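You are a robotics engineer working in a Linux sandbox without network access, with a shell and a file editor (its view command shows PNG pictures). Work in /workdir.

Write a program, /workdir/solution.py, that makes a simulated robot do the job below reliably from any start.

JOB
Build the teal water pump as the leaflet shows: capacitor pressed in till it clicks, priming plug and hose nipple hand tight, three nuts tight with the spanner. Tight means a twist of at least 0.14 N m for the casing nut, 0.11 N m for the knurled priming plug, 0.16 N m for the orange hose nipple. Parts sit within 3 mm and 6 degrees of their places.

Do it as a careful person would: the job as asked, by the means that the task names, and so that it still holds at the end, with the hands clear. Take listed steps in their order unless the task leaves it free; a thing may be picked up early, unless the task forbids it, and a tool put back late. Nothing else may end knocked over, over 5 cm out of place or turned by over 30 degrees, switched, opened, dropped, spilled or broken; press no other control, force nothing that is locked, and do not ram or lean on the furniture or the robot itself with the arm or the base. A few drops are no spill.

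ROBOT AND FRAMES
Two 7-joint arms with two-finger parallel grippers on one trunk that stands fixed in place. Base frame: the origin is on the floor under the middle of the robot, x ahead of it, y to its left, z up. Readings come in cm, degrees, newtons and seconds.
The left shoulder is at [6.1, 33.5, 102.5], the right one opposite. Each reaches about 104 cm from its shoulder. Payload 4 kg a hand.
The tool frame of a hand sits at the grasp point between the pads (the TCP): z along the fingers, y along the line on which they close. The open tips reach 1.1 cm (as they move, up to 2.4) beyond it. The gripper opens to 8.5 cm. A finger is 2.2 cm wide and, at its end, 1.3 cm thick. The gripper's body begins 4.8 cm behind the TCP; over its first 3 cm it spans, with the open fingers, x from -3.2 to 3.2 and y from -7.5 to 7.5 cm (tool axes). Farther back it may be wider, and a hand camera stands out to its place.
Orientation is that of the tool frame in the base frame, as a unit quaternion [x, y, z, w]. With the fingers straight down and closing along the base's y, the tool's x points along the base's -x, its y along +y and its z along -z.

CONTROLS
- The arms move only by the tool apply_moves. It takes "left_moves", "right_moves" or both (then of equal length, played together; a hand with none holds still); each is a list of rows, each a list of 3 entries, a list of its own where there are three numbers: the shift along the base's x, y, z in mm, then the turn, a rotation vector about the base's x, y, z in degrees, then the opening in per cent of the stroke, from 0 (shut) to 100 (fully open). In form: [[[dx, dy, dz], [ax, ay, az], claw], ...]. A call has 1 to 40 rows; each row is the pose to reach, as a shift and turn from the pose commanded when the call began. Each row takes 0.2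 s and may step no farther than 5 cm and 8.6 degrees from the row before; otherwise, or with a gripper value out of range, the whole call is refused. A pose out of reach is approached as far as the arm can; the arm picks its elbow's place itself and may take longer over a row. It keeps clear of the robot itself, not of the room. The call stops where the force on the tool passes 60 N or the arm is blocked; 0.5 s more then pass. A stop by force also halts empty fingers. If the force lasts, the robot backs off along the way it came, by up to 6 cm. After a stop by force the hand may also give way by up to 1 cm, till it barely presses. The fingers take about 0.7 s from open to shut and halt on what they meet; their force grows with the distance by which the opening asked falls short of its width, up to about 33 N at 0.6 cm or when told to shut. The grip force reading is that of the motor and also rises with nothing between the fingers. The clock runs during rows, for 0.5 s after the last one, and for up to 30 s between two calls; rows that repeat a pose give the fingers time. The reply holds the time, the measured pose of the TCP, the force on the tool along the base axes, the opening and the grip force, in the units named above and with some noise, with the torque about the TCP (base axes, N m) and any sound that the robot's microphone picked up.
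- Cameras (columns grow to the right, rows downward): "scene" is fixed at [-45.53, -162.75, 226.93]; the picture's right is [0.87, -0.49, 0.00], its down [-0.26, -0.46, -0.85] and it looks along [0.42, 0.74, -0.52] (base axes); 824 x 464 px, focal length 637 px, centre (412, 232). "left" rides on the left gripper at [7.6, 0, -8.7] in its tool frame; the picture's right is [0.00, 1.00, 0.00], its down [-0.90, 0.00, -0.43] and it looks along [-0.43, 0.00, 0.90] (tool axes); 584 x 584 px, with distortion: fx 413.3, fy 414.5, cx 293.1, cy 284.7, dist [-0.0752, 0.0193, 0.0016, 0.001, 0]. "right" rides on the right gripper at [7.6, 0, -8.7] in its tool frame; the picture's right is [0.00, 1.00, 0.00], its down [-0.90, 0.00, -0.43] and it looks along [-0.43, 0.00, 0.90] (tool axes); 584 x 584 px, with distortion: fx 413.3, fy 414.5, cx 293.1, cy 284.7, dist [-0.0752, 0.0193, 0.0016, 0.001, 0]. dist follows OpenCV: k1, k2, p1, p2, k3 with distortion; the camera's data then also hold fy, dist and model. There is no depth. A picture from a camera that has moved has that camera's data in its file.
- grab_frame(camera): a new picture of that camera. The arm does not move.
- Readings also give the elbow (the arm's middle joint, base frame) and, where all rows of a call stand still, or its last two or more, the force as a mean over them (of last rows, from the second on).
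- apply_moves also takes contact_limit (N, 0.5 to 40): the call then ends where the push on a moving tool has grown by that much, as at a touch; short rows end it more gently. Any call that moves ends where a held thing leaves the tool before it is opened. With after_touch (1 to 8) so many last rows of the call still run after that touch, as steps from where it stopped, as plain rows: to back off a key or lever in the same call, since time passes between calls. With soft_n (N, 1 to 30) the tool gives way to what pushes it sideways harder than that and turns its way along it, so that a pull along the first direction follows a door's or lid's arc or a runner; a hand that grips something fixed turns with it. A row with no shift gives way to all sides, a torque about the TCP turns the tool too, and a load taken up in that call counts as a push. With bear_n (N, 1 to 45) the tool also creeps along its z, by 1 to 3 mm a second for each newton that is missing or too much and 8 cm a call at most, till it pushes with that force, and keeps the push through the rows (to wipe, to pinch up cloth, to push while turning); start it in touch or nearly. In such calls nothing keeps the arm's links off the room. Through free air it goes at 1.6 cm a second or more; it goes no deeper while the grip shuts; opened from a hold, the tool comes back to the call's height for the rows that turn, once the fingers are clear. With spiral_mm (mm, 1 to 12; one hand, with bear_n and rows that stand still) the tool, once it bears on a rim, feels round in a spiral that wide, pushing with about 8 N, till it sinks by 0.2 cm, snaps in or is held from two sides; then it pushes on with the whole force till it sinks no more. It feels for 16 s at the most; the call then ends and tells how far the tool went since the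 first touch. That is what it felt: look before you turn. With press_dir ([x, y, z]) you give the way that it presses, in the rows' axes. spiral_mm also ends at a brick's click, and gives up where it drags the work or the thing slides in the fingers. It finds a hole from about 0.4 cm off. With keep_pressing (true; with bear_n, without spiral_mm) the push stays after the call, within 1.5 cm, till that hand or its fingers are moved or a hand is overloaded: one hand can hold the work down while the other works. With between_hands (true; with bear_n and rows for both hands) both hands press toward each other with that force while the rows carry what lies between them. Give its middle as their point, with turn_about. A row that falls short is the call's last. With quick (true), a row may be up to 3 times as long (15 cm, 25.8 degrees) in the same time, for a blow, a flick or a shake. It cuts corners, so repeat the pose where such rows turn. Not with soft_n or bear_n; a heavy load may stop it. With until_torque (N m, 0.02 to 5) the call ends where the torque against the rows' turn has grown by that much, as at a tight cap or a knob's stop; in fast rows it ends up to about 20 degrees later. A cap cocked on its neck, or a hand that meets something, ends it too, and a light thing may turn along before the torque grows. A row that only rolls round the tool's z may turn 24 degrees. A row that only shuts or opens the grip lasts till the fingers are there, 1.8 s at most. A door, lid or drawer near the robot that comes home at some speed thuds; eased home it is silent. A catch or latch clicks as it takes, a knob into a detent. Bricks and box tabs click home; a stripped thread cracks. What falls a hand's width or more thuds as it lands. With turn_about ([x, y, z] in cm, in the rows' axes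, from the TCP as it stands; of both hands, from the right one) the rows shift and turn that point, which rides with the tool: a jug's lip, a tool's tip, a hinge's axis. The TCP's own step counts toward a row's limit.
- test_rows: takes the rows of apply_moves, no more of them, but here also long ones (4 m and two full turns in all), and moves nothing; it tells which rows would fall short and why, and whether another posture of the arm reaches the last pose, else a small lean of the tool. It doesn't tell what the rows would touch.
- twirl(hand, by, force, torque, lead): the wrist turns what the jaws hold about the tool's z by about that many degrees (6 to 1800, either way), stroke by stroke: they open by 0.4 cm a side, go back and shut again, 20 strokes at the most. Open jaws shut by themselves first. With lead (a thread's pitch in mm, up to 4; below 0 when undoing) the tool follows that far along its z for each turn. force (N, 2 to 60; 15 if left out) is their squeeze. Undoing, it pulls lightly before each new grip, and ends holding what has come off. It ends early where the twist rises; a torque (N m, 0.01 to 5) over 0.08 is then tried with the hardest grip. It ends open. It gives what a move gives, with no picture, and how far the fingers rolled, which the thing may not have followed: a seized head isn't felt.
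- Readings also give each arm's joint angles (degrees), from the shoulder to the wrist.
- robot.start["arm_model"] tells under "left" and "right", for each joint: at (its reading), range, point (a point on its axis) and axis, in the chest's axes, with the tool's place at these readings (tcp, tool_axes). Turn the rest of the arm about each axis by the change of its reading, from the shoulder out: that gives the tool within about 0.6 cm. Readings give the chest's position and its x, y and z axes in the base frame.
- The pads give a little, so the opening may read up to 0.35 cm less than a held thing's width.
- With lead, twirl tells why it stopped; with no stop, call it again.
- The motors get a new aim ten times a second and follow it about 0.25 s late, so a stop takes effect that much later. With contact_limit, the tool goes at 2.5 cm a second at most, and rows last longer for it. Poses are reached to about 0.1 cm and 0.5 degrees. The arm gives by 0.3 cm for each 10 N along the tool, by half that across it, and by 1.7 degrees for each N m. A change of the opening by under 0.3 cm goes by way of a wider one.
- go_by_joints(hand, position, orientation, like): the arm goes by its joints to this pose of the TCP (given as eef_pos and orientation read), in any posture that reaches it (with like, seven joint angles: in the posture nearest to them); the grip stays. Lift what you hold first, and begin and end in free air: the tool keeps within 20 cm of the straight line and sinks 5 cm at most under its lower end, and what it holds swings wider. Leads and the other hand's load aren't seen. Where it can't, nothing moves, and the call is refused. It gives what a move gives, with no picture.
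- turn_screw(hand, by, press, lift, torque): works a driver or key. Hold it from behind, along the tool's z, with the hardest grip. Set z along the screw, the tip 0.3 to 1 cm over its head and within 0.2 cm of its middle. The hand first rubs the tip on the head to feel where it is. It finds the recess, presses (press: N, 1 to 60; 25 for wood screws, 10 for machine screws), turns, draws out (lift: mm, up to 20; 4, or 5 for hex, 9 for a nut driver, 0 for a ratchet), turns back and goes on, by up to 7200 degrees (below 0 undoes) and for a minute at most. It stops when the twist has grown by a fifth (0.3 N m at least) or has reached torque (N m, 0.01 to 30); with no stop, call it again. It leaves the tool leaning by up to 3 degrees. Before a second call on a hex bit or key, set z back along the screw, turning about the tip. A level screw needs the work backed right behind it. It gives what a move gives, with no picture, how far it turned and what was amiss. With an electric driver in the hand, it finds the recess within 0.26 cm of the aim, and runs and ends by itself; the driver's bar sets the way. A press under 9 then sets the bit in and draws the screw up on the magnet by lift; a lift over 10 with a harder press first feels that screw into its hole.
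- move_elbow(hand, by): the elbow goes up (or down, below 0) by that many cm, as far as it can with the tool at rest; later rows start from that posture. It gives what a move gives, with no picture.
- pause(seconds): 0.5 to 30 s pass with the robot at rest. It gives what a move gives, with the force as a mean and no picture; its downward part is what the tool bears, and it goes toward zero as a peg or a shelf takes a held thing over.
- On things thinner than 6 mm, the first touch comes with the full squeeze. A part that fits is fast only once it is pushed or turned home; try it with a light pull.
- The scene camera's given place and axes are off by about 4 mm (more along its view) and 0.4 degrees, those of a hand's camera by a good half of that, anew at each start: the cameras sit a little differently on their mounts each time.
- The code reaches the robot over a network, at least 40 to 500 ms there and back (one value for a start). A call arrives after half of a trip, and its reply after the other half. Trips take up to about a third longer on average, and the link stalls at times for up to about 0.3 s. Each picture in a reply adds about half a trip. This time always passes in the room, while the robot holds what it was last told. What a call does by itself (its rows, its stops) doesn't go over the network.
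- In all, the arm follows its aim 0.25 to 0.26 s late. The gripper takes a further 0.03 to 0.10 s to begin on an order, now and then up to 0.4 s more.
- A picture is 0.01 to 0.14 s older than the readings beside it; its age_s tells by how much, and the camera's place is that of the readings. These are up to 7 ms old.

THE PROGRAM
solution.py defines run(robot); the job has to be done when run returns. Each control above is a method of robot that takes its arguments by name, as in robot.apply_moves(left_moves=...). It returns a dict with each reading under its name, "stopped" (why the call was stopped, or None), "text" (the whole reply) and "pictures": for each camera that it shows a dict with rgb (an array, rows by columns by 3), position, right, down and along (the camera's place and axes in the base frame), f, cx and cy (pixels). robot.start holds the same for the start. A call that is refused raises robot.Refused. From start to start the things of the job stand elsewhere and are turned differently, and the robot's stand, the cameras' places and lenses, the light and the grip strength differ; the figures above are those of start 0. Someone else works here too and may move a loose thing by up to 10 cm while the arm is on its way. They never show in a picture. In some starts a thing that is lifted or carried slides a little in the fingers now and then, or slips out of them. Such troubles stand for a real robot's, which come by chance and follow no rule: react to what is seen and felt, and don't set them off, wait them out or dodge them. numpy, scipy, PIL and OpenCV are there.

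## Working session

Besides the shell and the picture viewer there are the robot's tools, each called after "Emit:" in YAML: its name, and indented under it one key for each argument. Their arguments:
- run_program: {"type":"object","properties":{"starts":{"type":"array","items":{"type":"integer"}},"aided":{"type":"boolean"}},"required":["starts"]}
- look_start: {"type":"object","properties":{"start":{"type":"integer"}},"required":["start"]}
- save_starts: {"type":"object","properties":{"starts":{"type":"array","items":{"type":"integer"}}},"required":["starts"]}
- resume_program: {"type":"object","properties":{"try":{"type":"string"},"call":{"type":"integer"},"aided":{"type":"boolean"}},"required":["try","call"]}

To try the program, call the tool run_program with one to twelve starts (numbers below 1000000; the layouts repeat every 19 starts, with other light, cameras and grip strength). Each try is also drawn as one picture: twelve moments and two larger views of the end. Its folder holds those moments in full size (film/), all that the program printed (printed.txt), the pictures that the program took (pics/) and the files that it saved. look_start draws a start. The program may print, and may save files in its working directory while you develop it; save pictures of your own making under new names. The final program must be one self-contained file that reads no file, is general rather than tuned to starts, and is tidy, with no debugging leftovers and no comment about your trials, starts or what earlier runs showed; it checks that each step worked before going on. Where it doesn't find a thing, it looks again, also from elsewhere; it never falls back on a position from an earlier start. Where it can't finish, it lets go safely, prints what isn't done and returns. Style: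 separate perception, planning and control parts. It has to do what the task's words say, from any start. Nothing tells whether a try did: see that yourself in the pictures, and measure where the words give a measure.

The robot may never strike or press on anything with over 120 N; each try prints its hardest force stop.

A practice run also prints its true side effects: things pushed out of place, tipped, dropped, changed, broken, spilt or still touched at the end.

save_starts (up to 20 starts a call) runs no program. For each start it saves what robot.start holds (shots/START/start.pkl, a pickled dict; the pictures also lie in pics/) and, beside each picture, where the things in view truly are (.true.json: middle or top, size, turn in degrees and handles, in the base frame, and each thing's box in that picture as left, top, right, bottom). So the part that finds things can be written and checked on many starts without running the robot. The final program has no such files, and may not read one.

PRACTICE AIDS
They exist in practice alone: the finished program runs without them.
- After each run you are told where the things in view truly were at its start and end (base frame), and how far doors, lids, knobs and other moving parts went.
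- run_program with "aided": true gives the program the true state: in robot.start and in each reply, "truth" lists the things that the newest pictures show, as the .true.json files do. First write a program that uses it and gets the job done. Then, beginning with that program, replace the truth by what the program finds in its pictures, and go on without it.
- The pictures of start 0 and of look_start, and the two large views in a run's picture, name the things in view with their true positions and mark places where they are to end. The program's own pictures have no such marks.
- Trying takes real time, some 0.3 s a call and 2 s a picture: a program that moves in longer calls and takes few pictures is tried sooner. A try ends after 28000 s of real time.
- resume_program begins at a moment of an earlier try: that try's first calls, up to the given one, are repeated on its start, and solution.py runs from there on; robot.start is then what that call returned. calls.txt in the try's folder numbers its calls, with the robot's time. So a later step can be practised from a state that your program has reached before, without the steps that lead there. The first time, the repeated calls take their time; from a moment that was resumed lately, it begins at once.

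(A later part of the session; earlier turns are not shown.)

```bash
cd /workdir; cat dev/src/30_percept.py
```

```text
# ======================================================================================
# Perception
# ======================================================================================

def edge_field(image):
    """Edges as ridges of height about 1, their direction doubled so that polarity drops out."""
    smooth = cv2.GaussianBlur(image, (0, 0), 0.7)
    gx, gy = (cv2.Sobel(smooth, cv2.CV_32F, *order, scale=1 / 8) for order in ((1, 0), (0, 1)))
    xx, yy, xy = (gx * gx).sum(2), (gy * gy).sum(2), (gx * gy).sum(2)
    peak = cv2.GaussianBlur(cv2.dilate(xx + yy, np.ones((3, 3))), (0, 0), 1.0)
    return np.dstack([xx - yy, 2 * xy]) / (peak + 30.0)[..., None]


def sample(image, pixels):
    grid = np.clip(pixels, -9, 9999).astype(np.float32).reshape(-1, pixels.shape[-2], 2)
    return cv2.remap(image, grid, None, cv2.INTER_LINEAR).reshape(*pixels.shape[:-1], -1)


class View:
    """A picture of the hand camera with the camera's place."""

    def __init__(self, picture, tool, width, mount):
        self.rgb = self.layers = picture["rgb"]
        self.matrix = np.array([[picture["f"], 0, picture["cx"]],
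                                [0, picture.get("fy", picture["f"]), picture["cy"]], [0, 0, 1.0]])
        self.dist = np.array(picture.get("dist", np.zeros(5)), float)
        axes = np.array([picture["right"], picture["down"], picture["along"]]).T
        self.given = frame(picture["position"], Rotation.from_matrix(axes).as_matrix())
        self.tool, self.width = tool, width
        self.correct(mount)
        self.fields = {}
        self.white = self.cast()

    def correct(self, mount):
        self.pose = self.given @ mount
        self.eye = self.pose[:3, 3]
        self.clear = self.clear_of_fingers()

    def clear_of_fingers(self):
        mask = np.ones(self.rgb.shape[:2], np.float32)
        for box in finger_boxes(self.width):
            self.paint(mask, place(self.tool, box_points(box)), 0)
        mask[-42:] = 0
        return mask

    def paint(self, mask, points, value):
        cv2.fillConvexPoly(mask, cv2.convexHull(self.project(points).round().astype(np.int32)), value)

    def masked(self, points, clear):
        """The same view with the patch round some points hidden or uncovered."""
        view = copy.copy(self)
        view.clear, view.fields = self.clear.copy(), {}
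        view.paint(view.clear, points, float(clear))
        return view

    def tinted(self):
        """The same view with edges that go by colour rather than by brightness."""
        view = copy.copy(self)
        r, g, b = cv2.split(cv2.GaussianBlur(self.rgb.astype(np.float32), (0, 0), 0.6) + 12)
        view.layers, view.fields = np.dstack([0.3 * g, 150 * np.log(r / g), 150 * np.log(g / b)]), {}
        return view

    def cast(self):
        """The picture's colour cast, from the grey fingers."""
        fingers = self.rgb[cv2.erode(1 - self.clear, np.ones((15, 15))) > 0][::7].astype(float) + 1
        return np.median(fingers / fingers[:, 1:2], axis=0)

    def project(self, points):
        local = (points - self.eye) @ self.pose[:3, :3]
        depth = np.maximum(local[..., 2], 0.5)
        x, y = np.clip(local[..., 0] / depth, -1.5, 1.5), np.clip(local[..., 1] / depth, -1.5, 1.5)
        k1, k2, p1, p2, k3 = self.dist
        r2 = x * x + y * y
        gain = 1 + r2 * (k1 + r2 * (k2 + r2 * k3))
        u = x * gain + 2 * p1 * x * y + p2 * (r2 + 2 * x * x)
        v = y * gain + p1 * (r2 + 2 * y * y) + 2 * p2 * x * y
        return np.stack([u * self.matrix[0, 0] + self.matrix[0, 2],
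                         v * self.matrix[1, 1] + self.matrix[1, 2]], -1)

    def rays(self, pixels):
        """Directions of pixels in the camera's axes."""
        flat = cv2.undistortPoints(np.reshape(pixels, (-1, 1, 2)).astype(float), self.matrix, self.dist)
        return np.c_[flat[:, 0], np.ones(len(flat))]

    def pixels_per_cm(self, point):
        return self.matrix[0, 0] / np.linalg.norm(point - self.eye)

    def edges(self, blur=0):
        """The edge field, blurred by so many pixels, and the finger mask as a third layer."""
        if blur not in self.fields:
            if blur:
                edges = cv2.GaussianBlur(self.edges()[..., :2], (0, 0), blur) * np.hypot(1, blur * 0.8)
            else:
                edges = edge_field(self.layers.astype(np.float32)) * self.clear[..., None]
            self.fields[blur] = np.dstack([edges, self.clear]).astype(np.float32)
        return self.fields[blur]

    def plan(self, xs, ys, z):
        """The picture as seen on a level plane, with its mask; rows go with x, columns with y."""
        grid = np.stack(np.broadcast_arrays(xs[:, None], ys[None, :], z), -1)
        pixels = self.project(grid)
        return sample(self.rgb, pixels).astype(np.float32), sample(self.clear, pixels)[..., 0]


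def calibrate(views):
    """The camera's true place on its mount, from features that several views share."""
    sift = cv2.SIFT_create(contrastThreshold=0.015, enable_precise_upscale=True)
    features = []
    for view in views:
        grey = cv2.cvtColor(view.rgb, cv2.COLOR_RGB2GRAY)
        mask = cv2.erode(view.clear, np.ones((15, 15))).astype(np.uint8)
        points, descriptors = sift.detectAndCompute(grey, mask)
        features.append((view.rays([p.pt for p in points]), descriptors))
    pairs = []
    for (i, (rays_i, desc_i)), (j, (rays_j, desc_j)) in itertools.combinations(enumerate(features), 2):
        for best, second in cv2.BFMatcher().knnMatch(desc_i, desc_j, k=2):
            if best.distance < 0.75 * second.distance:
                pairs.append((i, j, rays_i[best.queryIdx], rays_j[best.trainIdx]))
    if len(pairs) < 100:
        raise Failed("too few features to calibrate the hand camera")
    first, second, rays_a, rays_b = (np.array(column) for column in zip(*pairs))
    given = np.array([view.given for view in views])

    def mount_of(x):
        return frame(x[:3], Rotation.from_rotvec(x[3:], degrees=True).as_matrix())

    def misses(x):
        poses = given @ mount_of(x)
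        a = np.einsum("nij,nj->ni", poses[first, :3, :3], rays_a)
        b = np.einsum("nij,nj->ni", poses[second, :3, :3], rays_b)
        base = poses[second, :3, 3] - poses[first, :3, 3]
        spread = np.sqrt((np.cross(base, a) ** 2).sum(1) + (np.cross(base, b) ** 2).sum(1))
        return np.r_[views[0].matrix[0, 0] * (np.cross(a, b) * base).sum(1) / spread, x]

    x = np.zeros(6)
    for scale in (3.0, 1.0, 0.4):
        x = least_squares(misses, x, loss="cauchy", f_scale=scale).x
    return mount_of(x)


def agreement(views, outline, poses, blur=0.0):
    """How well the outline lies on the pictures' edges at each pose: about 0 to 1."""
    poses = np.reshape(poses, (-1, 4, 4))
    total, weight = np.zeros(len(poses)), np.zeros(len(poses))
    for view in views:
        points, tangents = outline.seen_from(place(inverse(poses[0]), view.eye))
        axes = poses[:, :3, :3].transpose(0, 2, 1)
        world = points @ axes + poses[:, None, :3, 3]
        pixels = view.project(world)
        along = view.project(world + 0.01 * tangents @ axes) - pixels
        u, v = along[..., 0], along[..., 1]
        level = min(6, int(round(blur * view.pixels_per_cm(poses[0, :3, 3]))))
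        found = sample(view.edges(level), pixels)
        match = (found[..., 0] * (v * v - u * u) - found[..., 1] * 2 * u * v) / (u * u + v * v + 1e-12)
        total += match.mean(1)
        weight += found[..., 2].mean(1)
    return total / np.maximum(weight, 0.6)


def refine(views, outline, pose, spread, pull=0.0, axes=np.eye(3)):
    """Fits an outline near a pose.

    spread: how far it may be off along and about the axes, six numbers.
    pull: how strongly the fit is drawn back to the given pose.
    """
    rng = np.random.default_rng(0)
    spread = np.array(spread, float)
    centre = place(pose, outline.seen_from(UP + 99)[0].mean(0))
    free = spread > 0
    mean, scatter = np.zeros(free.sum()), np.eye(free.sum()) * 0.5
    count = 40 * free.sum()

    def poses_of(steps):
        full = np.zeros((len(steps), 6))
        full[:, free] = steps * spread[free]
        rotations = Rotation.from_rotvec(full[:, 3:] @ axes.T, degrees=True).as_matrix()
        poses = np.tile(np.eye(4), (len(steps), 1, 1))
        poses[:, :3, :3] = rotations @ pose[:3, :3]
        poses[:, :3, 3] = centre + rotations @ (pose[:3, 3] - centre) + full[:, :3] @ axes.T
        return poses

    for blur in (0.3, 0.2, 0.12, 0.06, 0.04, 0.0, 0.0, 0.0, 0.0, 0.0):
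        steps = mean + rng.standard_normal((count, len(mean))) @ scatter.T
        steps[0] = mean
        scores = agreement(views, outline, poses_of(steps), blur * min(0.6, spread[:3].max()))
        scores -= pull * (steps ** 2).sum(1)
        elite = steps[np.argsort(-scores)[:count // 8]]
        mean = elite.mean(0)
        scatter = np.linalg.cholesky(0.85 * np.atleast_2d(np.cov(elite.T)) + 0.15 * scatter @ scatter.T)
    best = poses_of(mean[None])[0]
    return best, float(agreement(views, outline, best)[0])


def best_yaw(views, outline, pose, period, blur=0.1):
    options = [turned(pose, a, pose[:3, 3], pose[:3, 2]) for a in np.arange(-period / 2, period / 2, 1.0)]
    return options[int(np.argmax(agreement(views, Outline(outline.points, outline.tangents), options, blur)))]


def colour_share(views, part, pose):
    """The share of the part's faces that show its colour; glare counts as half."""
    if not part.spots:
        return 1.0
    points = place(pose, np.vstack([ring(r, z).points for r, z in part.spots]))
    shares = []
    for view in views:
        pixels = view.project(points)
        seen = sample(view.clear, pixels)[:, 0] > 0.9
        if seen.sum() < 5:
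            continue
        r, g, b = ((sample(view.rgb, pixels)[seen] + 1.0) / view.white).T
        level = np.median(view.rgb[:340:8, ::8])
        neutral = (r < 1.35 * b) & (g < 1.35 * r)
        tests = {"grey": neutral, "white": neutral & (g > 1.2 * level),
                 "black": (r < 1.5 * b) & (g < 1.4 * r) & (g < 1.1 * level),
                 "red": r > 1.3 * g, "teal": g > 1.3 * r, "brass": (g > 1.25 * b) & (r / g < 1.12 + 0.12 * g / b)}
        shares.append(np.maximum(tests[part.colour], 0.5 * (g > 235)).mean())
    return float(np.mean(shares)) if shares else 0.0


def circle_peaks(views, part, foot, area, count):
    """Places in an area (x from, x to, y from, y to) where the part's circles show."""
    step = 0.1 if part.radius < 2.5 else 0.15
    pad = max(r for r, _ in part.circles) + 0.5
    xs, ys = (np.arange(low - pad, high + pad, step) for low, high in (area[:2], area[2:]))
    total, weight = np.zeros((2, len(xs), len(ys)), np.float32)
    for view in views:
        plans = {}
        for radius, z in part.circles:
            key = round(z / 0.3)
            if key not in plans:
                image, clear = view.plan(xs, ys, foot + z)
                clear = cv2.erode(clear, np.ones((5, 5)))
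                plans[key] = edge_field(image) * clear[..., None], clear
            edges, clear = plans[key]
            half = int(radius / step) + 4
            row, column = np.mgrid[-half:half + 1, -half:half + 1] * step
            band = np.exp(-0.5 * ((np.hypot(row, column) - radius) / (0.7 * step)) ** 2)
            band /= band.sum()
            angle = 2 * np.arctan2(row, column)
            total += cv2.filter2D(edges[..., 0], -1, band * np.cos(angle))
            total += cv2.filter2D(edges[..., 1], -1, band * np.sin(angle))
            weight += cv2.filter2D(clear, -1, band)
    score = total / (weight + 0.5 * len(part.circles))
    inside = (((xs >= area[0]) & (xs <= area[1]))[:, None] & (ys >= area[2]) & (ys <= area[3]))
    peaks = np.argwhere((score == maximum_filter(score, 7)) & inside)
    peaks = peaks[np.argsort(-score[tuple(peaks.T)])[:count]]
    return [np.array([xs[i], ys[j], foot]) for i, j in peaks]


def showing(views, point, count):
    """The views that show a point best."""
    seen = [view for view in views if sample(view.clear, view.project(point[None]))[0, 0] > 0.5]
    return sorted(seen, key=lambda view: -unit(view.eye - point)[2] * view.pixels_per_cm(point))[:count]


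def detect(views, part, foot, area, taken=(), count=6, rise=0.0):
    """Upright poses of a part in an area with their scores, the best first.

    taken: (pose, radius) of places that belong to other things.
    rise: how far the height of its foot is in doubt.
    """
    found = []
    spots = [spot for spot in circle_peaks(views, part, foot, area, 8 * count)
             if all(gap(frame(spot), pose) > radius for pose, radius in taken)
             and colour_share(views, part, frame(spot)) > 0.3]
    for spot in spots[:count]:
        near = showing(views, spot + UP * part.circles[0][1], 4)
        if not near:
            continue
        pose = frame(spot)
        if part.period:
            pose = best_yaw(near, part.outline, pose, part.period)
        spin = min(10.0, 12.0 / part.radius) if part.period else 0.0
        pose, score = refine(near, part.outline, pose, (0.2, 0.2, rise, 0, 0, spin))
        if all(gap(pose, other) > part.radius for other, _ in found):
            found.append((pose, score * min(1.0, 0.4 + colour_share(near, part, pose))))
    return sorted(found, key=lambda item: -item[1])


def around(pose, reach):
    return pose[0, 3] - reach, pose[0, 3] + reach, pose[1, 3] - reach, pose[1, 3] + reach


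def in_hand(view, part, held):
    """The pose of a held part in the tool's frame, and its score; it may have slid between the pads."""
    expected, axes = view.tool @ held, view.tool[:3, :3]
    if part is ROTOR:
        view = view.masked(place(expected, ring(0.9, part.height).points), clear=True)
    spread = (0.15, 0.15, 0.12, 1, 1.5, 4.0 if part.period else 0.0)
    outline = part.outline + part.skirt
    pose, score = refine([view], outline, expected, spread, 0.01, axes)
    pads = place(view.tool, [0, 0, tip_reach(view.width) - 0.8])
    slides = np.array(list(itertools.product(np.arange(-0.3, 0.31, 0.1), np.arange(-0.6, 3.01, 0.1))))
    pitches = np.arange(-16, 17, 2.0)
    options = np.repeat([[turned(expected, pitch, pads, axes[:, 1]) for pitch in pitches]], len(slides), 0)
    options[..., :3, 3] += (slides @ np.array([axes[:, 0], -UP]))[:, None]
    options, doubts = options.reshape(-1, 4, 4), np.tile(0.006 * np.abs(pitches), len(slides))
    for index in np.argsort(doubts - agreement([view], outline, options, 0.05))[:3]:
        slid, better = refine([view], outline, options[index], spread, 0.01, axes)
        if better - doubts[index] > score + 0.1:
            pose, score = slid, better - doubts[index] - 0.1
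    return inverse(view.tool) @ pose, score


def without(view, bodies):
    """The view without what some things cover."""
    for points in bodies:
        view = view.masked(points, False)
    return view


def past(view, part, held):
    """The view without what a held part covers."""
    return view if part is GASKET else without(view, [place(view.tool @ held, part.body)])


def with_flat_found(view, pose):
    """The impeller's pose turned so that its model's flat lies where its bore is filled in."""
    patch = np.array([[x, y, 1.45] for x in (-0.2, 0, 0.2) for y in (-0.54, -0.6)])
    options = [turned(pose, a, pose[:3, 3]) for a in range(0, 360, 60)]
    light = [sample(view.rgb, view.project(place(option, patch)))[:, :2].mean() for option in options]
    edge = agreement([view], path([(-0.4, -0.48, 1.42), (0.4, -0.48, 1.42)], 0.08), options, 0.03)
    return options[int(np.argmax(light / np.max(light) + edge))]


def shaft_flat(views, rotor):
    """The direction of the flat on the shaft's end."""
    fits = [refine(views, SHAFT_END, turned(rotor, a, rotor[:3, 3]), (0.15, 0.15, 0, 0, 0, 25))
            for a in range(0, 360, 40)]
    return yaw_of(max(fits, key=lambda fit: fit[1])[0])


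def sight_ring(view, spanner, stud):
    """The spanner's pose, the end of the stud that shows through its ring, and the turn of the nut."""
    spanner = refine([view], SPANNER_RING, spanner, (0.15, 0.15, 0.1, 0, 0, 0), 0.01)[0]
    end, score = refine([view], STUD_END, frame(stud), (0.3, 0.3, 0, 0, 0, 0))
    if score > 0.45:
        stud = end[:3, 3]
    yaws = np.arange(0, 60, 2.0)
    nuts = [upright(stud - UP * (STUD_TOP - NUT_FOOT), yaw) for yaw in yaws]
    wave = np.mean(agreement([view], hexagon(1.3, 0.3), nuts, 0.02) * np.exp(6j * np.radians(yaws)))
    if score > 0.45 or abs(wave) > 0.03:
        return spanner, stud, float(np.angle(wave, deg=True) / 6)
    return None


# ------------------------------------------------------------------ things that have gone astray

MAP_STEP = 0.15
MAP_XS, MAP_YS = np.arange(46.0, 91.0, MAP_STEP), np.arange(-10.0, 62.0, MAP_STEP)
MAP_LEVEL = 1.2             # over the bench
LEANING = 25.0              # a part that leans more than this has fallen over


def is_mat(image):
    return np.hypot((image[..., 0] / image[..., 1] - 0.9) / 0.06, (image[..., 2] / image[..., 1] - 0.98) / 0.1) < 1


def is_wood(image):
    return np.hypot(image[..., 0] / image[..., 1] - 1.28, image[..., 2] / image[..., 1] - 0.7) < 0.13


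def bench_map(view, bench):
    """The bench as a view shows it, with the colour cast and the exposure taken out, and its mask."""
    image, clear = view.plan(MAP_XS, MAP_YS, bench + MAP_LEVEL)
    image = (cv2.GaussianBlur(image, (0, 0), 0.7) + 4) / view.white
    return (image / np.median(image[is_mat(image) & (clear > 0.9)])).astype(np.float32), clear > 0.9


def novelties(maps, earlier, part, bench, trail):
    """Points where something of a part's size has turned up on the bench, the plainest near its trail first."""
    def likelihood(item):
        return item[0] / (1 + (np.linalg.norm(trail - item[1][:2], axis=1).min(initial=40.0) / 10) ** 2)

    found, near = [], np.ones((3, 3))
    size = min(part.radius, 2.5) / MAP_STEP
    for (now, clear), (was, _) in zip(maps, earlier):
        change = np.maximum(now - cv2.dilate(was, near), cv2.erode(was, near) - now).max(2)
        plain = is_mat(now) | is_wood(now) | (part.colour != "teal") & (now[..., 1] > 1.3 * now[..., 0])
        density = cv2.GaussianBlur(np.clip(4 * change - 0.3, 0, 1) * (clear & ~plain), (0, 0), 0.7 * size)
        peaks = np.argwhere((density == maximum_filter(density, int(3 * size))) & (density > 0.1))
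        found += [(density[i, j], np.array([MAP_XS[i], MAP_YS[j], bench])) for i, j in peaks]
    return [point for _, point in sorted(found, key=likelihood, reverse=True)]


def tumbled(views, part, point):
    """The likeliest poses of a part that has fallen over near a point; the first view is from above."""
    def polish(pose):
        return refine(views, part.solid, pose, (0.15, 0.15, 0.15, 0.7 * angle, 0.7 * angle, 0), 0.002, pose[:3, :3])

    middle, reach = point + UP * max(part.solid.cylinders)[0], 1.2 + 0.25 * max(part.height, part.radius)
    steps = np.arange(-reach, reach, min(0.3, part.radius / 5))
    middles = middle + np.array(list(itertools.product(steps, steps, [0.0])))
    angle = np.clip(60 / part.height, 4, 15)
    found = []
    for yaw, lean in [(0, 180), *itertools.product(np.arange(0, 360, angle), (65, 90, 115))]:
        rotation = turn(UP, yaw) @ turn([1, 0, 0], lean)
        poses = np.tile(frame(rotation=rotation), (len(middles), 1, 1))
        poses[:, :3, 3] = middles - rotation[:, 2] * part.height / 2
        scores = agreement(views[:1], part.solid, poses, min(0.12, part.radius / 12))
        found.append((scores.max(), poses[scores.argmax()]))
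    sight = (views[0].eye - middle) / (views[0].eye - middle)[2]
    nudges = np.arange(-0.6, 0.61, 0.12)
    likely = [pose for _, pose in found[:1] + sorted(found[1:], key=lambda item: -item[0])[:10]]
    flat = [pose for _, pose in sorted(found, key=lambda item: -item[0]) if abs(pose[2, 2]) < 0.1][:3]
    fits = [refine(views, part.solid, pose, (0.3, 0.3, 0, 0, 0, angle)) for pose in flat]
    for pose in likely:
        centre = place(pose, UP * part.height / 2)
        for _ in range(2):
            options = [shifted(turned(pose, dip, centre, pose[:3, 0]), sight * rise)
                       for dip in np.arange(-12, 13, 3) for rise in np.arange(-2.6, 3.2, 0.2)]
            options = [p for p in options if place(p, part.solid.edges.points)[:, 2].min() > point[2] - 0.4] or [pose]
            pose = options[agreement(views, part.solid, options, 0.07).argmax()]
            options = [pose @ frame(shift) for shift in itertools.product(nudges, nudges, nudges[3:-3:2])]
            pose = options[agreement(views, part.solid, options, 0.05).argmax()]
            centre = place(pose, UP * part.height / 2)
        fits.append(polish(pose))
    return fits + [polish(pose) for pose, _ in sorted(fits, key=lambda fit: -fit[1])[:3]]


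def red_marks(views, pose):
    """How well the capacitor's red leads and letters show where a pose has them."""
    total = 0.0
    for view, (marks, toll) in itertools.product(views, ((CAPACITOR_LEADS, 0.04), (CAPACITOR_LETTERS, 0.0))):
        points = Solid(marks, CAPACITOR.solid.cylinders).seen_from(place(inverse(pose), view.eye))[0]
        if len(points):
            r, g, b = (sample(view.rgb, view.project(place(pose, points))) / view.white).T
            total += np.sum(((r > 1.25 * g) & (b > 0.85 * g)) - toll)
    return total


def study(views, part, point, taken):
    """The pose of a part that has come to rest near a point, whichever way up, and its score."""
    def merit(fit):
        edges = sum(len(part.solid.seen_from(place(inverse(fit[0]), view.eye))[0]) for view in views)
        return agreement(views, part.solid, fit[0])[0] * edges ** 0.25 * (0.3 + colour_share(views, part, fit[0]))

    if part is PLUG:
        views = [view.tinted() for view in views]
    area = around(frame(point), 1.5 + part.extent)
    standing = [fit for rise in (0, 1, 2) for fit in detect(views, part, point[2] + rise, area, taken, 2, 0.6)]
    fits = []
    for pose, _ in sorted(standing, key=lambda fit: -fit[1])[:2]:
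        straight, tipped = (refine(views, part.outline, pose, (0.3, 0.3, 0.4, lean, lean, 4 * bool(part.period)), 0.002)
                            for lean in (0, 10))
        fits.append(tipped if tipped[1] > straight[1] + 0.04 * bool(part.solid) else straight)
    if part.solid:
        fits = [(pose, score) for pose, score in fits if pose[2, 3] > point[2] - 0.3]
        fits += [(pose, score) for pose, score in tumbled(views, part, point)
                 if lean_of(pose) > LEANING
                 and all(gap(pose @ frame(UP * part.height / 2), other) > radius for other, radius in taken)]
    if not fits:
        return None, 0.0
    pose, score = max(fits, key=merit if part.solid else lambda fit: fit[1])
    score *= min(1.0, 0.5 + colour_share(views, part, pose))
    if part is CAPACITOR:
        pose = max(pose, part.upended(pose), key=lambda option: red_marks(views, option))
    elif part.solid and part.solid.reversible and lean_of(pose) > 90:
        pose = part.upended(pose)
    if np.radians(lean_of(pose)) * part.extent < 0.13:
        pose = upright(pose[:3, 3], yaw_of(pose))
    return pose, score
```

```bash
cd /workdir; cat dev/hooks.py; cat dev/e.py; cat dev/case.sh dev/sl.sh dev/ed.py
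```

```text
# ---------------------------------------------------------------- dev hooks
import pickle, time as _time, os as _os, traceback as _tb, sys as _sys, glob as _glob, builtins as _bi, io as _io
DEV = dict(n=0, k=0, t0=_time.time(), truth=None, T=[], job=None, stop=None)
def fmt(p): return f"({p[0,3]:.2f},{p[1,3]:.2f},{p[2,3]:.2f}) y{yaw_of(p):.1f} l{lean_of(p):.1f}"
def rel(t): return f"p{np.round(t[:3,3],2)} r{np.round(turn_between(np.eye(4),t),1)}"
_LOG=open('log.txt','w'); _SH=open('shots.pkl','wb')
def log(*a): _bi.print(*a,file=_LOG,flush=True)
def print(*a): _bi.print(*a); log('PRINT',*a)
say=print
def _tr(t): return f"{t['name'].split()[-1]} {t['centre']} y{t.get('yaw')} t{t.get('tilt')}".replace(', ',',')
class Spy:
    def __init__(s, robot): s.r = robot; s.start = robot.start; s.Refused = robot.Refused; s.seen={}
    def __getattr__(s, name):
        f = getattr(s.r, name)
        def g(**kw):
            try: r = f(**kw)
            except s.Refused as e:
                log('REFUSED',name,str(e)[:300]); raise
            DEV['n'] += 1
            if name == 'grab_frame':
                p = dict(r['pictures'][kw['camera']]); l = DEV['last']; tr=r.get('truth'); tr=tr['things'] if isinstance(tr,dict) else tr
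                DEV['lasttruth']=tr; p.update(tcp=l['left_eef_pos'], quat=l['left_orientation'], width=l['left_width'], tag=str(DEV['n']), truth=tr, mount=DEV['job'].arm.mount)
                p['png']=cv2.imencode('.jpg',p.pop('rgb'),[1,96])[1]
                pickle.dump(p,_SH); _SH.flush(); DEV['k']+=1
                new=[_tr(t) for t in tr or [] if _tr(t) not in s.seen]; s.seen.update({x:1 for x in new})
                log(f"#{DEV['n']} picture {DEV['k']-1}", 'T '+'; '.join(new) if new else '')
            elif 'left_eef_pos' in r:
                DEV['last'] = r
                extra = ' | '.join(l for l in r['text'].split('\n') if not l.startswith(('t:', 'left_', 'right_', 'chest', 'left joints', 'truth','stops so far','hardest')))
                if name=='pause' and not extra and _sys._getframe(3).f_code.co_name=='look': return r
                R = Rotation.from_quat(r['left_orientation']).as_matrix()
                o = {k: v for k, v in kw.items() if k not in ('left_moves', 'position', 'orientation', 'like', 'hand','seconds')}
                last=kw['left_moves'][-1] if 'left_moves' in kw else None
                cmd=f"[{len(kw['left_moves'])}] {np.round(last[0],1).tolist()} r{np.linalg.norm(last[1]):.1f} c{last[2]:.0f}" if last else ''
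                log(f"#{DEV['n']} {name[:5]} {cmd} {o or ''} t{r['t']} -> {r['left_eef_pos']} y{bearing_of(R[:,0]):.1f} l{np.degrees(np.arccos(np.clip(-R[2,2],-1,1))):.1f} F{r['left_force']}{'M'+str(r['left_mean force']) if 'left_mean force' in r else ''} T{r['left_wrist_torque']} w{r['left_width']} g{r['left_grip_force']} e{r['left_elbow'][1]:.0f} {extra}".replace(', ',','))
            return r
        return g
class _P(pickle.Pickler):
    def persistent_id(s,o): return next(k for k,v in globals().items() if v is o) if isinstance(o,Part) else None
class _U(pickle.Unpickler):
    def persistent_load(s,n): return globals()[n] if n.isupper() else next(v for v in globals().values() if isinstance(v,Part) and v.name==n)
    def find_class(s,m,n): return globals()[n] if n in ('Thing','Kinematics','Grip','Ground') else super().find_class(m,n)
def _plain(t): return None if t is None else dict(t.__dict__)
def checkpoint(job, index):
    a=job.arm; d={k:v for k,v in job.__dict__.items() if k not in ('arm','things','carried','maps')}
    if job.maps and not _os.path.exists('maps.pkl'): pickle.dump({k:[(i.astype(np.float16),c) for i,c in v] for k,v in job.maps.items()},open('maps.pkl','wb'))
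    st=dict(job=d, things=[_plain(t) for t in job.things], carried=next((i for i,t in enumerate(job.things) if t is job.carried),None),
            arm={k:v for k,v in a.__dict__.items() if k not in ('robot','kinematics','reply','heard')}, kin=a.kinematics.__dict__, n=DEV['n'], index=index, t=DEV['last']['t'])
    _os.makedirs('ck',exist_ok=True); _P(open(f"ck/{DEV['n']:04d}.pkl",'wb')).dump(st)
def restore(robot):
    r=robot.start
    if 'left_eef_pos' not in r: r=robot.pause(seconds=0.5); DEV['n']+=1
    DEV['last']=r; best=[]
    for fn in _glob.glob('/workdir/runs/*/ck/*.pkl'):
        try: st=_U(open(fn,'rb')).load()
        except Exception: continue
        best.append((np.linalg.norm(st['arm']['pose'][:3,3]-r['left_eef_pos'])+np.abs(st['arm']['angles']-r['left_joint angles']).max()/2+abs(st['t']-r['t'])/20,fn,st))
    d,fn,st=min(best,key=lambda b:b[0]); log('RESTORED',fn,round(d,2)); DEV['n']+=st['n']
    arm = Arm.__new__(Arm); arm.robot = robot; arm.kinematics = Kinematics.__new__(Kinematics); arm.kinematics.__dict__.update(st['kin'])
    arm.__dict__.update(st['arm']); arm.heard=''; arm.read(r)
    robot.start=dict(r,arm_model=dict(left=dict(at=[0]*7,range=[[0,1]]*7,point=np.ones((7,3)),axis=np.ones((7,3)),tcp=[0,0,0],tool_axes=np.eye(3))))
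    job=_Job(robot); job.arm=arm; job.__dict__.update(st['job'])
    mp=_os.path.dirname(_os.path.dirname(fn))+'/maps.pkl'
    if _os.path.exists(mp): job.maps={k:[(i.astype(np.float32),c) for i,c in v] for k,v in pickle.load(open(mp,'rb')).items()}
    job.things=[Thing(**t) for t in st['things']]; job.carried=None if st['carried'] is None else job.things[st['carried']]
    return job, st['index']
def _logged(name, show):
    f=globals()[name]
    def g(*a,**k):
        r=f(*a,**k); c=_sys._getframe(1)
        if 'self' in c.f_locals or c.f_code.co_name in ('sight_ring','<listcomp>'):
            try: log('   ',c.f_code.co_name,name,show(r,*a))
            except Exception as e: log('logfail',e)
        return r
    globals()[name]=g
_logged('refine',lambda r,v,o,p,*a:f"{fmt(r[0])} d{np.round((r[0]-p)[:3,3],2)} dy{wrap(yaw_of(r[0])-yaw_of(p)):.1f} s{r[1]:.2f}")
_logged('detect',lambda r,v,part,*a:part.name+' '+' | '.join(f"{fmt(p)} s{s:.2f}" for p,s in r[:2]))
_logged('in_hand',lambda r,v,part,h,*a:f"{part.name} {fmt(v.tool@r[0])} change {rel(inverse(h)@r[0])} s{r[1]:.2f}")
_logged('sight_ring',lambda r,*a:r and f"corner {r[2]:.1f} askew {wrap(r[2]-yaw_of(r[0]),60):.1f} miss {np.round(r[1]-r[0][:3,3],2)}")
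_logged('with_flat_found',lambda r,*a:fmt(r))
_logged('choose_grasp',lambda r,*a:r)
_logged('spanner_sweep',lambda r,*a:r and np.round(r,1))
_logged('study',lambda r,v,part,pt,*a:f"{part.name} at {np.round(pt,1)} -> "+(f"{fmt(r[0])} axis b{bearing_of(r[0][:3,2]):.0f} mid {np.round(place(r[0],UP*part.height/2),2)} s{r[1]:.2f}" if r[0] is not None else 'None'))
_logged('novelties',lambda r,*a:[np.round(p[:2],1).tolist() for p in r[:10]])
_logged('choose_lift',lambda r,*a:f"{np.round(r.grasp[:3,3],2)} yaw {yaw_of(r.grasp):.0f} tilt {180-lean_of(r.grasp):.0f} w{r.width:.1f} set {r.tilt:.0f} cost {r.cost:.0f}")
_logged('choose_spot',lambda r,*a:fmt(r))
_logged('choose_drag',lambda r,*a:f'{fmt(r[0])} shift {np.round(r[1],1)}')
_logged('calibrate',lambda r,*a:rel(r))
def _method(cls,name,show):
    f=getattr(cls,name)
    def g(s,*a,**k):
        r=f(s,*a,**k); log('   ',name,show(r)); return r
    setattr(cls,name,g)
_method(Job,'foot_height',lambda r:f"{r:.2f}")
_method(Job,'shaft_yaw',lambda r:f"{r:.1f}")
_method(Job,'tighten',lambda r:f"TURNED {DEV['job'].spanner_turns} call {DEV['n']} real {_time.time()-DEV['t0']:.0f}")
_method(Job,'pull',lambda r:r)
_method(Job,'run_down',lambda r:f"STROKES {DEV['job'].strokes}")
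_method(Arm,'twist',lambda r:f"{r:.3f}")
_Job=Job
class _Stop(BaseException): pass
def _make(robot):
    if robot.start.get('t',1)<0.01: job,index=_Job(robot),0
    else: job,index=restore(robot)
    DEV['job']=job; steps=list(job.steps()); job.steps=lambda: steps[index:]
    attempt=job.attempt; labels=[s[0] for s in steps]
    def wrapped(label,*a,**k):
        if label in labels:
            i=labels.index(label); hide=[job.__dict__.pop(n) for n in ('steps','attempt')]
            checkpoint(job,i); job.steps,job.attempt=hide
            log(f"STEP {i} {label} call {DEV['n']} t{DEV['last']['t']} real {_time.time()-DEV['t0']:.0f} cpu {_time.process_time():.0f}")
            if DEV['stop'] is not None and i>=DEV['stop']: raise _Stop()
        return attempt(label,*a,**k)
    job.attempt=wrapped
    return job
_run=run
def run(robot):
    global Job
    spy = Spy(robot); DEV['last'] = robot.start; Job=_make
    try: (DEV.get('body') or _run)(spy)
    except _Stop: pass
    except Exception: say(_tb.format_exc())
    finally: import resource; say('rss',resource.getrusage(0).ru_maxrss>>10,'real', round(_time.time()-DEV['t0']), 'calls', DEV['n'], 't', DEV['last']['t'], 'cpu', round(_time.process_time()))
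def which_start(robot):
    for k in range(19):
        s=pickle.load(open(f'/workdir/shots/{k}/start.pkl','rb'))
        if np.allclose(s['left_eef_pos'],robot.start['left_eef_pos'],atol=0.08) and np.allclose(s['right_eef_pos'],robot.start['right_eef_pos'],atol=0.08): return k
GRIPS={s.part:s.grip for s in (CAPACITOR_SEAT,ROTOR_SEAT,BEARING_SEAT,SHIELD_SEAT,GASKET_SEAT,SEAL_SEAT,IMPELLER_SEAT,CASING_SEAT,NUT_SEATS[0.0],PLUG_SEAT,NIPPLE_SEAT)}; GRIPS[SPANNER]=SPANNER_GRIP
def inject(job,mode,rng):
    """lets go of the carried thing as a slip would"""
    arm=job.arm; thing=job.carried; arm.load=0; w=arm.width+0.3
    top=arm.kinematics.within_reach(raised(arm.aim,job.clear(job.hang())-arm.aim[2,3]))
    if mode=='rise':
        n=6; k=rng.integers(0,n); pts=[(between(arm.aim,top,(i+1)/n),w if i>=k else 0) for i in range(n)]
    elif mode=='transit':
        arm.move(top); end=arm.kinematics.within_reach(shifted(top,np.r_[(job.pump-top)[:2,3]*0.8-[4,0],0]))
        n=7; k=rng.integers(0,n); pts=[(between(arm.aim,end,(i+1)/n),w if i>=k else 0) for i in range(n)]
    else:
        g=Ground(job.maps[LEVEL_VIEWS],job.maps[LEVEL_VIEWS],job.bodies(thing),job.bench); ring_=np.vstack([ring(r,0.1).points for r in (1,2,3,4.5)])
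        spots=[np.array([x,y,job.bench]) for x in np.arange(56,76,1.0) for y in np.arange(10,50,1.0)]
        spot=min(spots,key=lambda s:g.overlap(ring_+s)+3*rng.random())
        pose=frame(spot+UP*mode[1],hand_axes(rng.uniform(-30,30),mode[0])); arm.travel(pose,job.clear(9),[pose]); k=0; pts=[(pose,w+1)]
    arm.follow(pts+[(pts[-1][0],pts[-1][1])]*3)
    job.lose(thing,pts[min(k+1,len(pts)-1)][0]@thing.held@frame(UP*min(thing.part.height/2,4.2))); job.carried=None; arm.wait(2)
    log('INJECT',thing.part.name,mode,k,'near',np.round(thing.near[:3,3],1))
def drills(robot,plan,seed,limit=2700):
    job=_make(robot); arm=job.arm; job.attempt('finding the parts', job.survey); rng=np.random.default_rng(seed)
    for part,mode in plan:
        if _time.time()-DEV['t0']>limit: break
        thing=next((t for t in job.things if t.part is part),None); grip=GRIPS[part]
        if thing is None: continue
        def get(grip=grip):
            if not job.carried: job.fetch(thing,grip)
        log('CASE',part.name,mode,'call',DEV['n'],'real',round(_time.time()-DEV['t0']))
        try:
            job.attempt('first',get,replace(grip,tilt=mode[2],low=grip.low+0.1) if len(mode)==3 else grip,tries=2); inject(job,mode,rng); job.withdraw()
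            job.attempt('again',get,tries=9)
            log('GOT',part.name,fmt(arm.pose@thing.held),'mid',np.round(place(arm.pose@thing.held,UP*part.height/2),2),'call',DEV['n'])
            job.attempt('back',job.put_back,tries=2)
        except Exception as e:
            log('CASEFAIL',part.name,repr(e) if isinstance(e,Failed) else _tb.format_exc())
            try:
                if job.carried: job.put_back()
            except Exception: job.carried=None; arm.load=0; arm.grip(STROKE)
            job.things.remove(thing); job.withdraw()
    job.sweep(LEVEL_VIEWS[:1])
T=(62,8); FL=(70,8,-28)
def bear(arm,force,rows=None):
    still=[[0,0,0],[0,0,0],100*arm.opening/STROKE]
    arm.call('apply_moves',left_moves=rows or [still]*12,bear_n=force,press_dir=[0,0,-1])
def wig_rows(arm,r=1.2,a=1.5):
    return [[[float(v) for v in polar(r*np.sin(k*np.pi/36),40*k)],[0,0,float(a*np.sin(k*np.pi/6))],100*arm.opening/STROKE] for k in range(1,37)]
def pull_test(job,tag):
    arm=job.arm; out=[]; z0=arm.pose[2,3]
    for k in range(12):
        arm.step(UP*0.1,hold=3); out.append((round(arm.pose[2,3]-z0,2),round(float(arm.force[2]),1)))
        if arm.force[2]<-12 or (len(out)>3 and out[-4][1]<-6): break
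    say('PULL',tag,'FAST' if arm.force[2]<-12 else 'free',[f for _,f in out[-4:]]); fast=arm.force[2]<-12
    arm.lower(1.2,12 if fast else 9,0.08); return fast
def probe(job,centre,start,tag):
    arm=job.arm; job.reach_round(start,NUT_LOOSE,[turned(start,-60,centre)]); arm.move(start); arm.grip(NUT_SHUT); out=[]; done=0
    for stroke in range(14):
        for k in range(10):
            arm.orbit(centre,-6,hold=2); out.append(arm.twist(centre)); done=6*(k+1)
            if len(out)>1 and out[-1]+out[-2]>0.15 and out[-1]>0.06: break
        else:
            arm.follow(nut_regrip(start,centre),quick=True); job.strokes+=1; done=0; continue
        break
    arm.look(); tr=[t for t in DEV['lasttruth'] or [] if 'nut' in t['name'] and t['centre'][2]>85]
    say('PROBE',tag,'total',60*job.strokes+done,[int(100*t) for t in out[-7:]],[(t['centre'][2],t['yaw']) for t in tr],'pump',round(yaw_of(job.pump)))
    total=60*job.strokes+done
    arm.orbit(centre,done)
    for _ in range(2):
        arm.grip(NUT_LOOSE); arm.orbit(centre,-60); arm.grip(NUT_SHUT); arm.orbit(centre,60); job.strokes-=1
    arm.grip(NUT_LOOSE); job.withdraw(); return total
def nut_down(job,angle=0.0,n=32):
    arm=job.arm; thing=job.thing(NUT)
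    def put():
        if not job.carried: job.fetch(thing,NUT_SEATS[angle].grip)
        job.set_on(NUT_SEATS[angle],angle+yaw_of(arm.pose@thing.held)-yaw_of(arm.pose))
    job.attempt('nut',put,tries=4)
    centre=np.r_[(arm.pose@thing.held)[:2,3],job.bench]; job.strokes=0; job.part_with(); job.things.remove(thing)
    start=nut_hand(centre,yaw_of(job.pump)+angle)
    job.reach_round(start,NUT_LOOSE,[turned(start,-60,centre)]); arm.move(start); arm.grip(NUT_SHUT)
    while job.strokes<n:
        if arm.pose[2,3]>start[2,3]+0.14: arm.grip(NUT_LOOSE); arm.settle(raised(start,-0.03),0.05,2); arm.grip(NUT_SHUT)
        arm.follow((nut_stroke(start,centre)+nut_regrip(start,centre))*2,quick=True); job.strokes+=2
    return centre,start
def treat(job,kind):
    arm=job.arm; job.overview()
    if kind[0]=='p':
        top=pinch(place(job.pump,[0,0,18.7]),1.2,0,0,0); arm.grip(1.2); arm.travel(raised(top,2),job.clear(),[top]); arm.lower(3,4); bear(arm,int(kind[1:]))
    else:
        g=Grip(3.5,4.8,0,0.55).pose(place(job.pump,[0,0,12.58]),0); arm.grip(5.1); arm.travel(raised(g,3),job.clear(),[g]); arm.move(g,pace=0.3,contact_limit=6); arm.settle(g,0.05,3); arm.grip(0)
        if kind=='w': bear(arm,6); bear(arm,6,wig_rows(arm))
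        if kind=='l': pull_test(job,'nut on')
        arm.grip(5.1)
    arm.step(UP*4)
def experiment(robot,kind,treats,limit):
    job=_make(robot); arm=job.arm; steps=job.steps()
    if kind=='bare':
        job.attempt(*steps[0]); job.attempt('tow',job.tow,STACKING_PLACE); job.attempt('tow',job.tow,SCREWING_PLACE); job.height=15
        centre,start=nut_down(job,0.0,30); probe(job,centre,start,'bare'); return job
    for s in steps[:8]: job.attempt(*s)
    if kind!='B':
        so=job.set_on
        def set_on(seat,key=0.0):
            so(seat,key); del job.set_on; log('FOOT',job.foot_height())
            if kind=='A':
                for tag in ('none',15,30,'w'):
                    if tag=='w': bear(arm,8); bear(arm,8,wig_rows(arm))
                    elif tag!='none': bear(arm,tag)
                    if pull_test(job,tag): break
            if kind in 'AP': bear(arm,30)
            if kind=='W': bear(arm,6); bear(arm,6,wig_rows(arm))
        def stack():
            job.set_on=set_on; job.stack(CASING_SEAT,SCREWING_PLACE)
        job.attempt('casing',stack,tries=4); job.__dict__.pop('set_on',None)
    else: job.attempt(*steps[8])
    centre,start=nut_down(job,0.0,34); first=probe(job,centre,start,kind)
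    for t in treats:
        if _time.time()-DEV['t0']>limit: break
        treat(job,t); total=probe(job,centre,start,t)
        if total<first-25: break
    return job
PLANS={
 2:[(ROTOR,'rise'),(PLUG,FL),(CAPACITOR,'transit'),(NIPPLE,'transit'),(CASING,'rise'),(SEAL,'transit')],
 9:[(ROTOR,'rise'),(NUT,'transit'),(PLUG,'transit'),(CASING,'transit'),(IMPELLER,'transit'),(BEARING,'transit')],
 5:[(PLUG,'transit'),(CAPACITOR,'transit'),(NIPPLE,'transit'),(SHIELD,'transit'),(NUT,'transit'),(SPANNER,'transit')],
}
EXP={1:('A',['p40','w']),3:('A',['w','p40']),4:('B',['p15','p40','w','l']),6:('B',['w','p15','p40','l']),7:('B',['p40','l','w']),
     8:('P',['w','l']),11:('W',['p40','l']),12:('P',['l','w']),13:('bare',[])}
def body(robot):
    k=which_start(robot); log('START',k)
    if k in PLANS: drills(robot,PLANS[k],k,2000)
    else: experiment(robot,*EXP[k],2400)
DEV['body']=body
#!/bin/bash
# case.sh RUN "CASE regex" [max lines]: the essentials of one drill case
awk -v pat="$2" '$0~"^CASE "pat{f=1;print;next} f&&/^CASE /{exit} f' /workdir/runs/$1/log.txt | awk '/INJECT/{g=1} g' | grep -E "INJECT|study|choose|PRINT|REFUSED|GOT|picture [0-9]+ T|stopped|leant|thud|spot (detect|refine)" | sed -E "s/ apply / /; s/ +t[0-9]+\.[0-9] / /; s/ g[0-9.]+ e[0-9]+//; s/ T\[[^]]*\]//; s/contact_limit/cl/; s/stopped in row/row/; s/\(left hand\).*//; s/np.float64//g; s/([0-9]\.[0-9]{2})[0-9]+/\1/g; s/^ +//" | cut -c1-${W:-150} | head -${3:-30}
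#!/bin/bash
# sl.sh RUN from-regex before after : compact slice of a log
f=/workdir/runs/$1/log.txt; n=$(grep -n -m${5:-1} -E "$2" $f | tail -1 | cut -d: -f1)
sed -n "$((n-$3)),$((n+$4))p" $f | grep -vE "sight_ring refine|picture [0-9]+ $" | sed -E "s/ apply / /; s/ +t[0-9]+\.[0-9] / /; s/ g[0-9.]+ e[0-9]+//; s/F\[[^]]*\]M/M/; s/contact_limit/cl/; s/stopped in row/row/; s/\(left hand\)//; s/the commanded pose is now the measured one/CMD=MEAS/; s/the commanded pose now lies on the row.s line/CMD=LINE/" | cut -c1-${W:-170} | awk '/foot_height|  twist/{printf " %s%s",substr($1,1,1),$2; next}{printf "\n%s",$0}'; echo
H='dev/src/10_head.py'; M='dev/src/20_parts.py'; V='dev/src/30_percept.py'; P='dev/src/40_plan.py'; A='dev/src/50_arm.py'; J='dev/src/60_job.py'
def sub(fn,a,b,n=1):
    s=open(fn).read(); assert s.count(a)>=1,(fn,a)
    if n: assert s.count(a)==n,(fn,a,s.count(a))
    open(fn,'w').write(s.replace(a,b))
def block(fn,start,end,new):
    """replace from the line holding start up to (not including) end"""
    s=open(fn).read(); assert s.count(start)==1,(start,s.count(start)); i=s.index(start); j=s.index(end,i+len(start)) if end else len(s)
    open(fn,'w').write(s[:i]+new+s[j:])
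```

```bash
cd /workdir; grep -E "^CASE|CASEFAIL|^GOT" runs/031_start{2,5,9}/log.txt | cut -c1-170; echo; W=210 dev/case.sh 031_start2 "rotor" 22
```

```text
runs/031_start2/log.txt:CASE rotor rise call 26 real 222
runs/031_start2/log.txt:CASEFAIL rotor Failed('again')
runs/031_start5/log.txt:CASE priming plug transit call 26 real 220
runs/031_start5/log.txt:CASEFAIL priming plug Failed('again')
runs/031_start5/log.txt:CASE capacitor transit call 467 real 1528
runs/031_start5/log.txt:GOT capacitor (65.71,20.34,76.94) y-0.1 l0.2 mid [65.71 20.35 79.84] call 706
runs/031_start9/log.txt:CASE rotor rise call 26 real 189
runs/031_start9/log.txt:GOT rotor (54.71,21.55,76.99) y-0.1 l0.1 mid [54.71 21.56 83.69] call 294
runs/031_start9/log.txt:CASE nut transit call 305 real 1310
runs/031_start9/log.txt:GOT nut (64.01,24.44,77.03) y-2.6 l0.2 mid [64.   24.44 77.36] call 450
runs/031_start9/log.txt:CASE priming plug transit call 460 real 1747
runs/031_start9/log.txt:GOT priming plug (51.07,14.48,77.12) y0.0 l0.3 mid [51.07 14.48 78.22] call 756

INJECT rotor rise 5 near [84.2 44.5 94.8]
#47 picture 10 T housing [75.0,30.0,81.4] y-84.0 t0; rotor [79.1,37.3,76.2] y75.0 t90; shield [70.2,45.2,75.3] y-97.0 t0; rest [85.2,46.2,75.3] y-123.0 t0
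search study rotor at [84.2 44.5 74.1] -> (73.70,43.69,81.25) y61.3 l120.9 axis b-29 mid [78.72 40.88 77.82] s0.18
search study rotor at [81.5 37.1 74.1] -> (85.63,35.59,76.02) y-104.4 l89.3 axis b166 mid [79.14 37.26 76.1 ] s0.37
turn_over choose_lift [79.92 37.25 76.97] yaw 7 tilt 63 w4.4 set -27 cost 12
turn_over choose_spot (53.40,26.50,79.91) y0.0 l152.7
#98 [39] [0.0,0.0,-192.9] r0.0 c70 {'cl': 12} -> [79.86,37.2,86.22] y7.7 l62.8 F[0.0,0.4,1.9] w5.9 row 32 
PRINT again: the hand met something on its way
search study rotor at [81.5 36.6 74.1] -> (85.62,35.58,76.02) y-104.5 l89.4 axis b166 mid [79.13 37.26 76.09] s0.36
turn_over choose_lift [81.18 37.13 77.92] yaw 169 tilt 18 w4.4 set 75 cost 21
turn_over choose_spot (61.11,22.00,78.67) y0.0 l104.6
#127 [38] [33.5,5.6,-183.4] r0.0 c70 {'cl': 12} -> [80.47,37.15,86.57] y168.3 l18.7 F[-0.2,0.4,0.5] w5.92 row 32 
PRINT again: the hand met something on its way
search study rotor at [81.5 36.6 74.1] -> (85.64,35.61,76.05) y-104.4 l89.4 axis b166 mid [79.15 37.27 76.11] s0.36
turn_over choose_lift [80.56 37.25 77.65] yaw 174 tilt 37 w4.4 set 54 cost 10
turn_over choose_spot (61.41,22.00,79.31) y0.0 l125.6
#155 [38] [0.0,0.0,-186.0] r0.0 c70 {'cl': 12} -> [80.53,37.3,86.53] y174.2 l37.0 F[-0.5,-0.2,1.3] w5.94 row 32 
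PRINT again: the hand met something on its way
#161 picture 38 T housing [75.1,30.0,81.4] y-84.0 t0
search study rotor at [81.6 36.7 74.1] -> (85.62,35.59,75.99) y-104.5 l89.3 axis b166 mid [79.13 37.27 76.07] s0.35
search study rotor at [76.3 38.2 74.1] -> (85.66,35.59,76.03) y-104.4 l89.4 axis b166 mid [79.17 37.25 76.1 ] s0.39
draw_out choose_drag (81.21,37.27,80.93) y-60.0 l145.0 shift [-2.   3.5  0. ]
```

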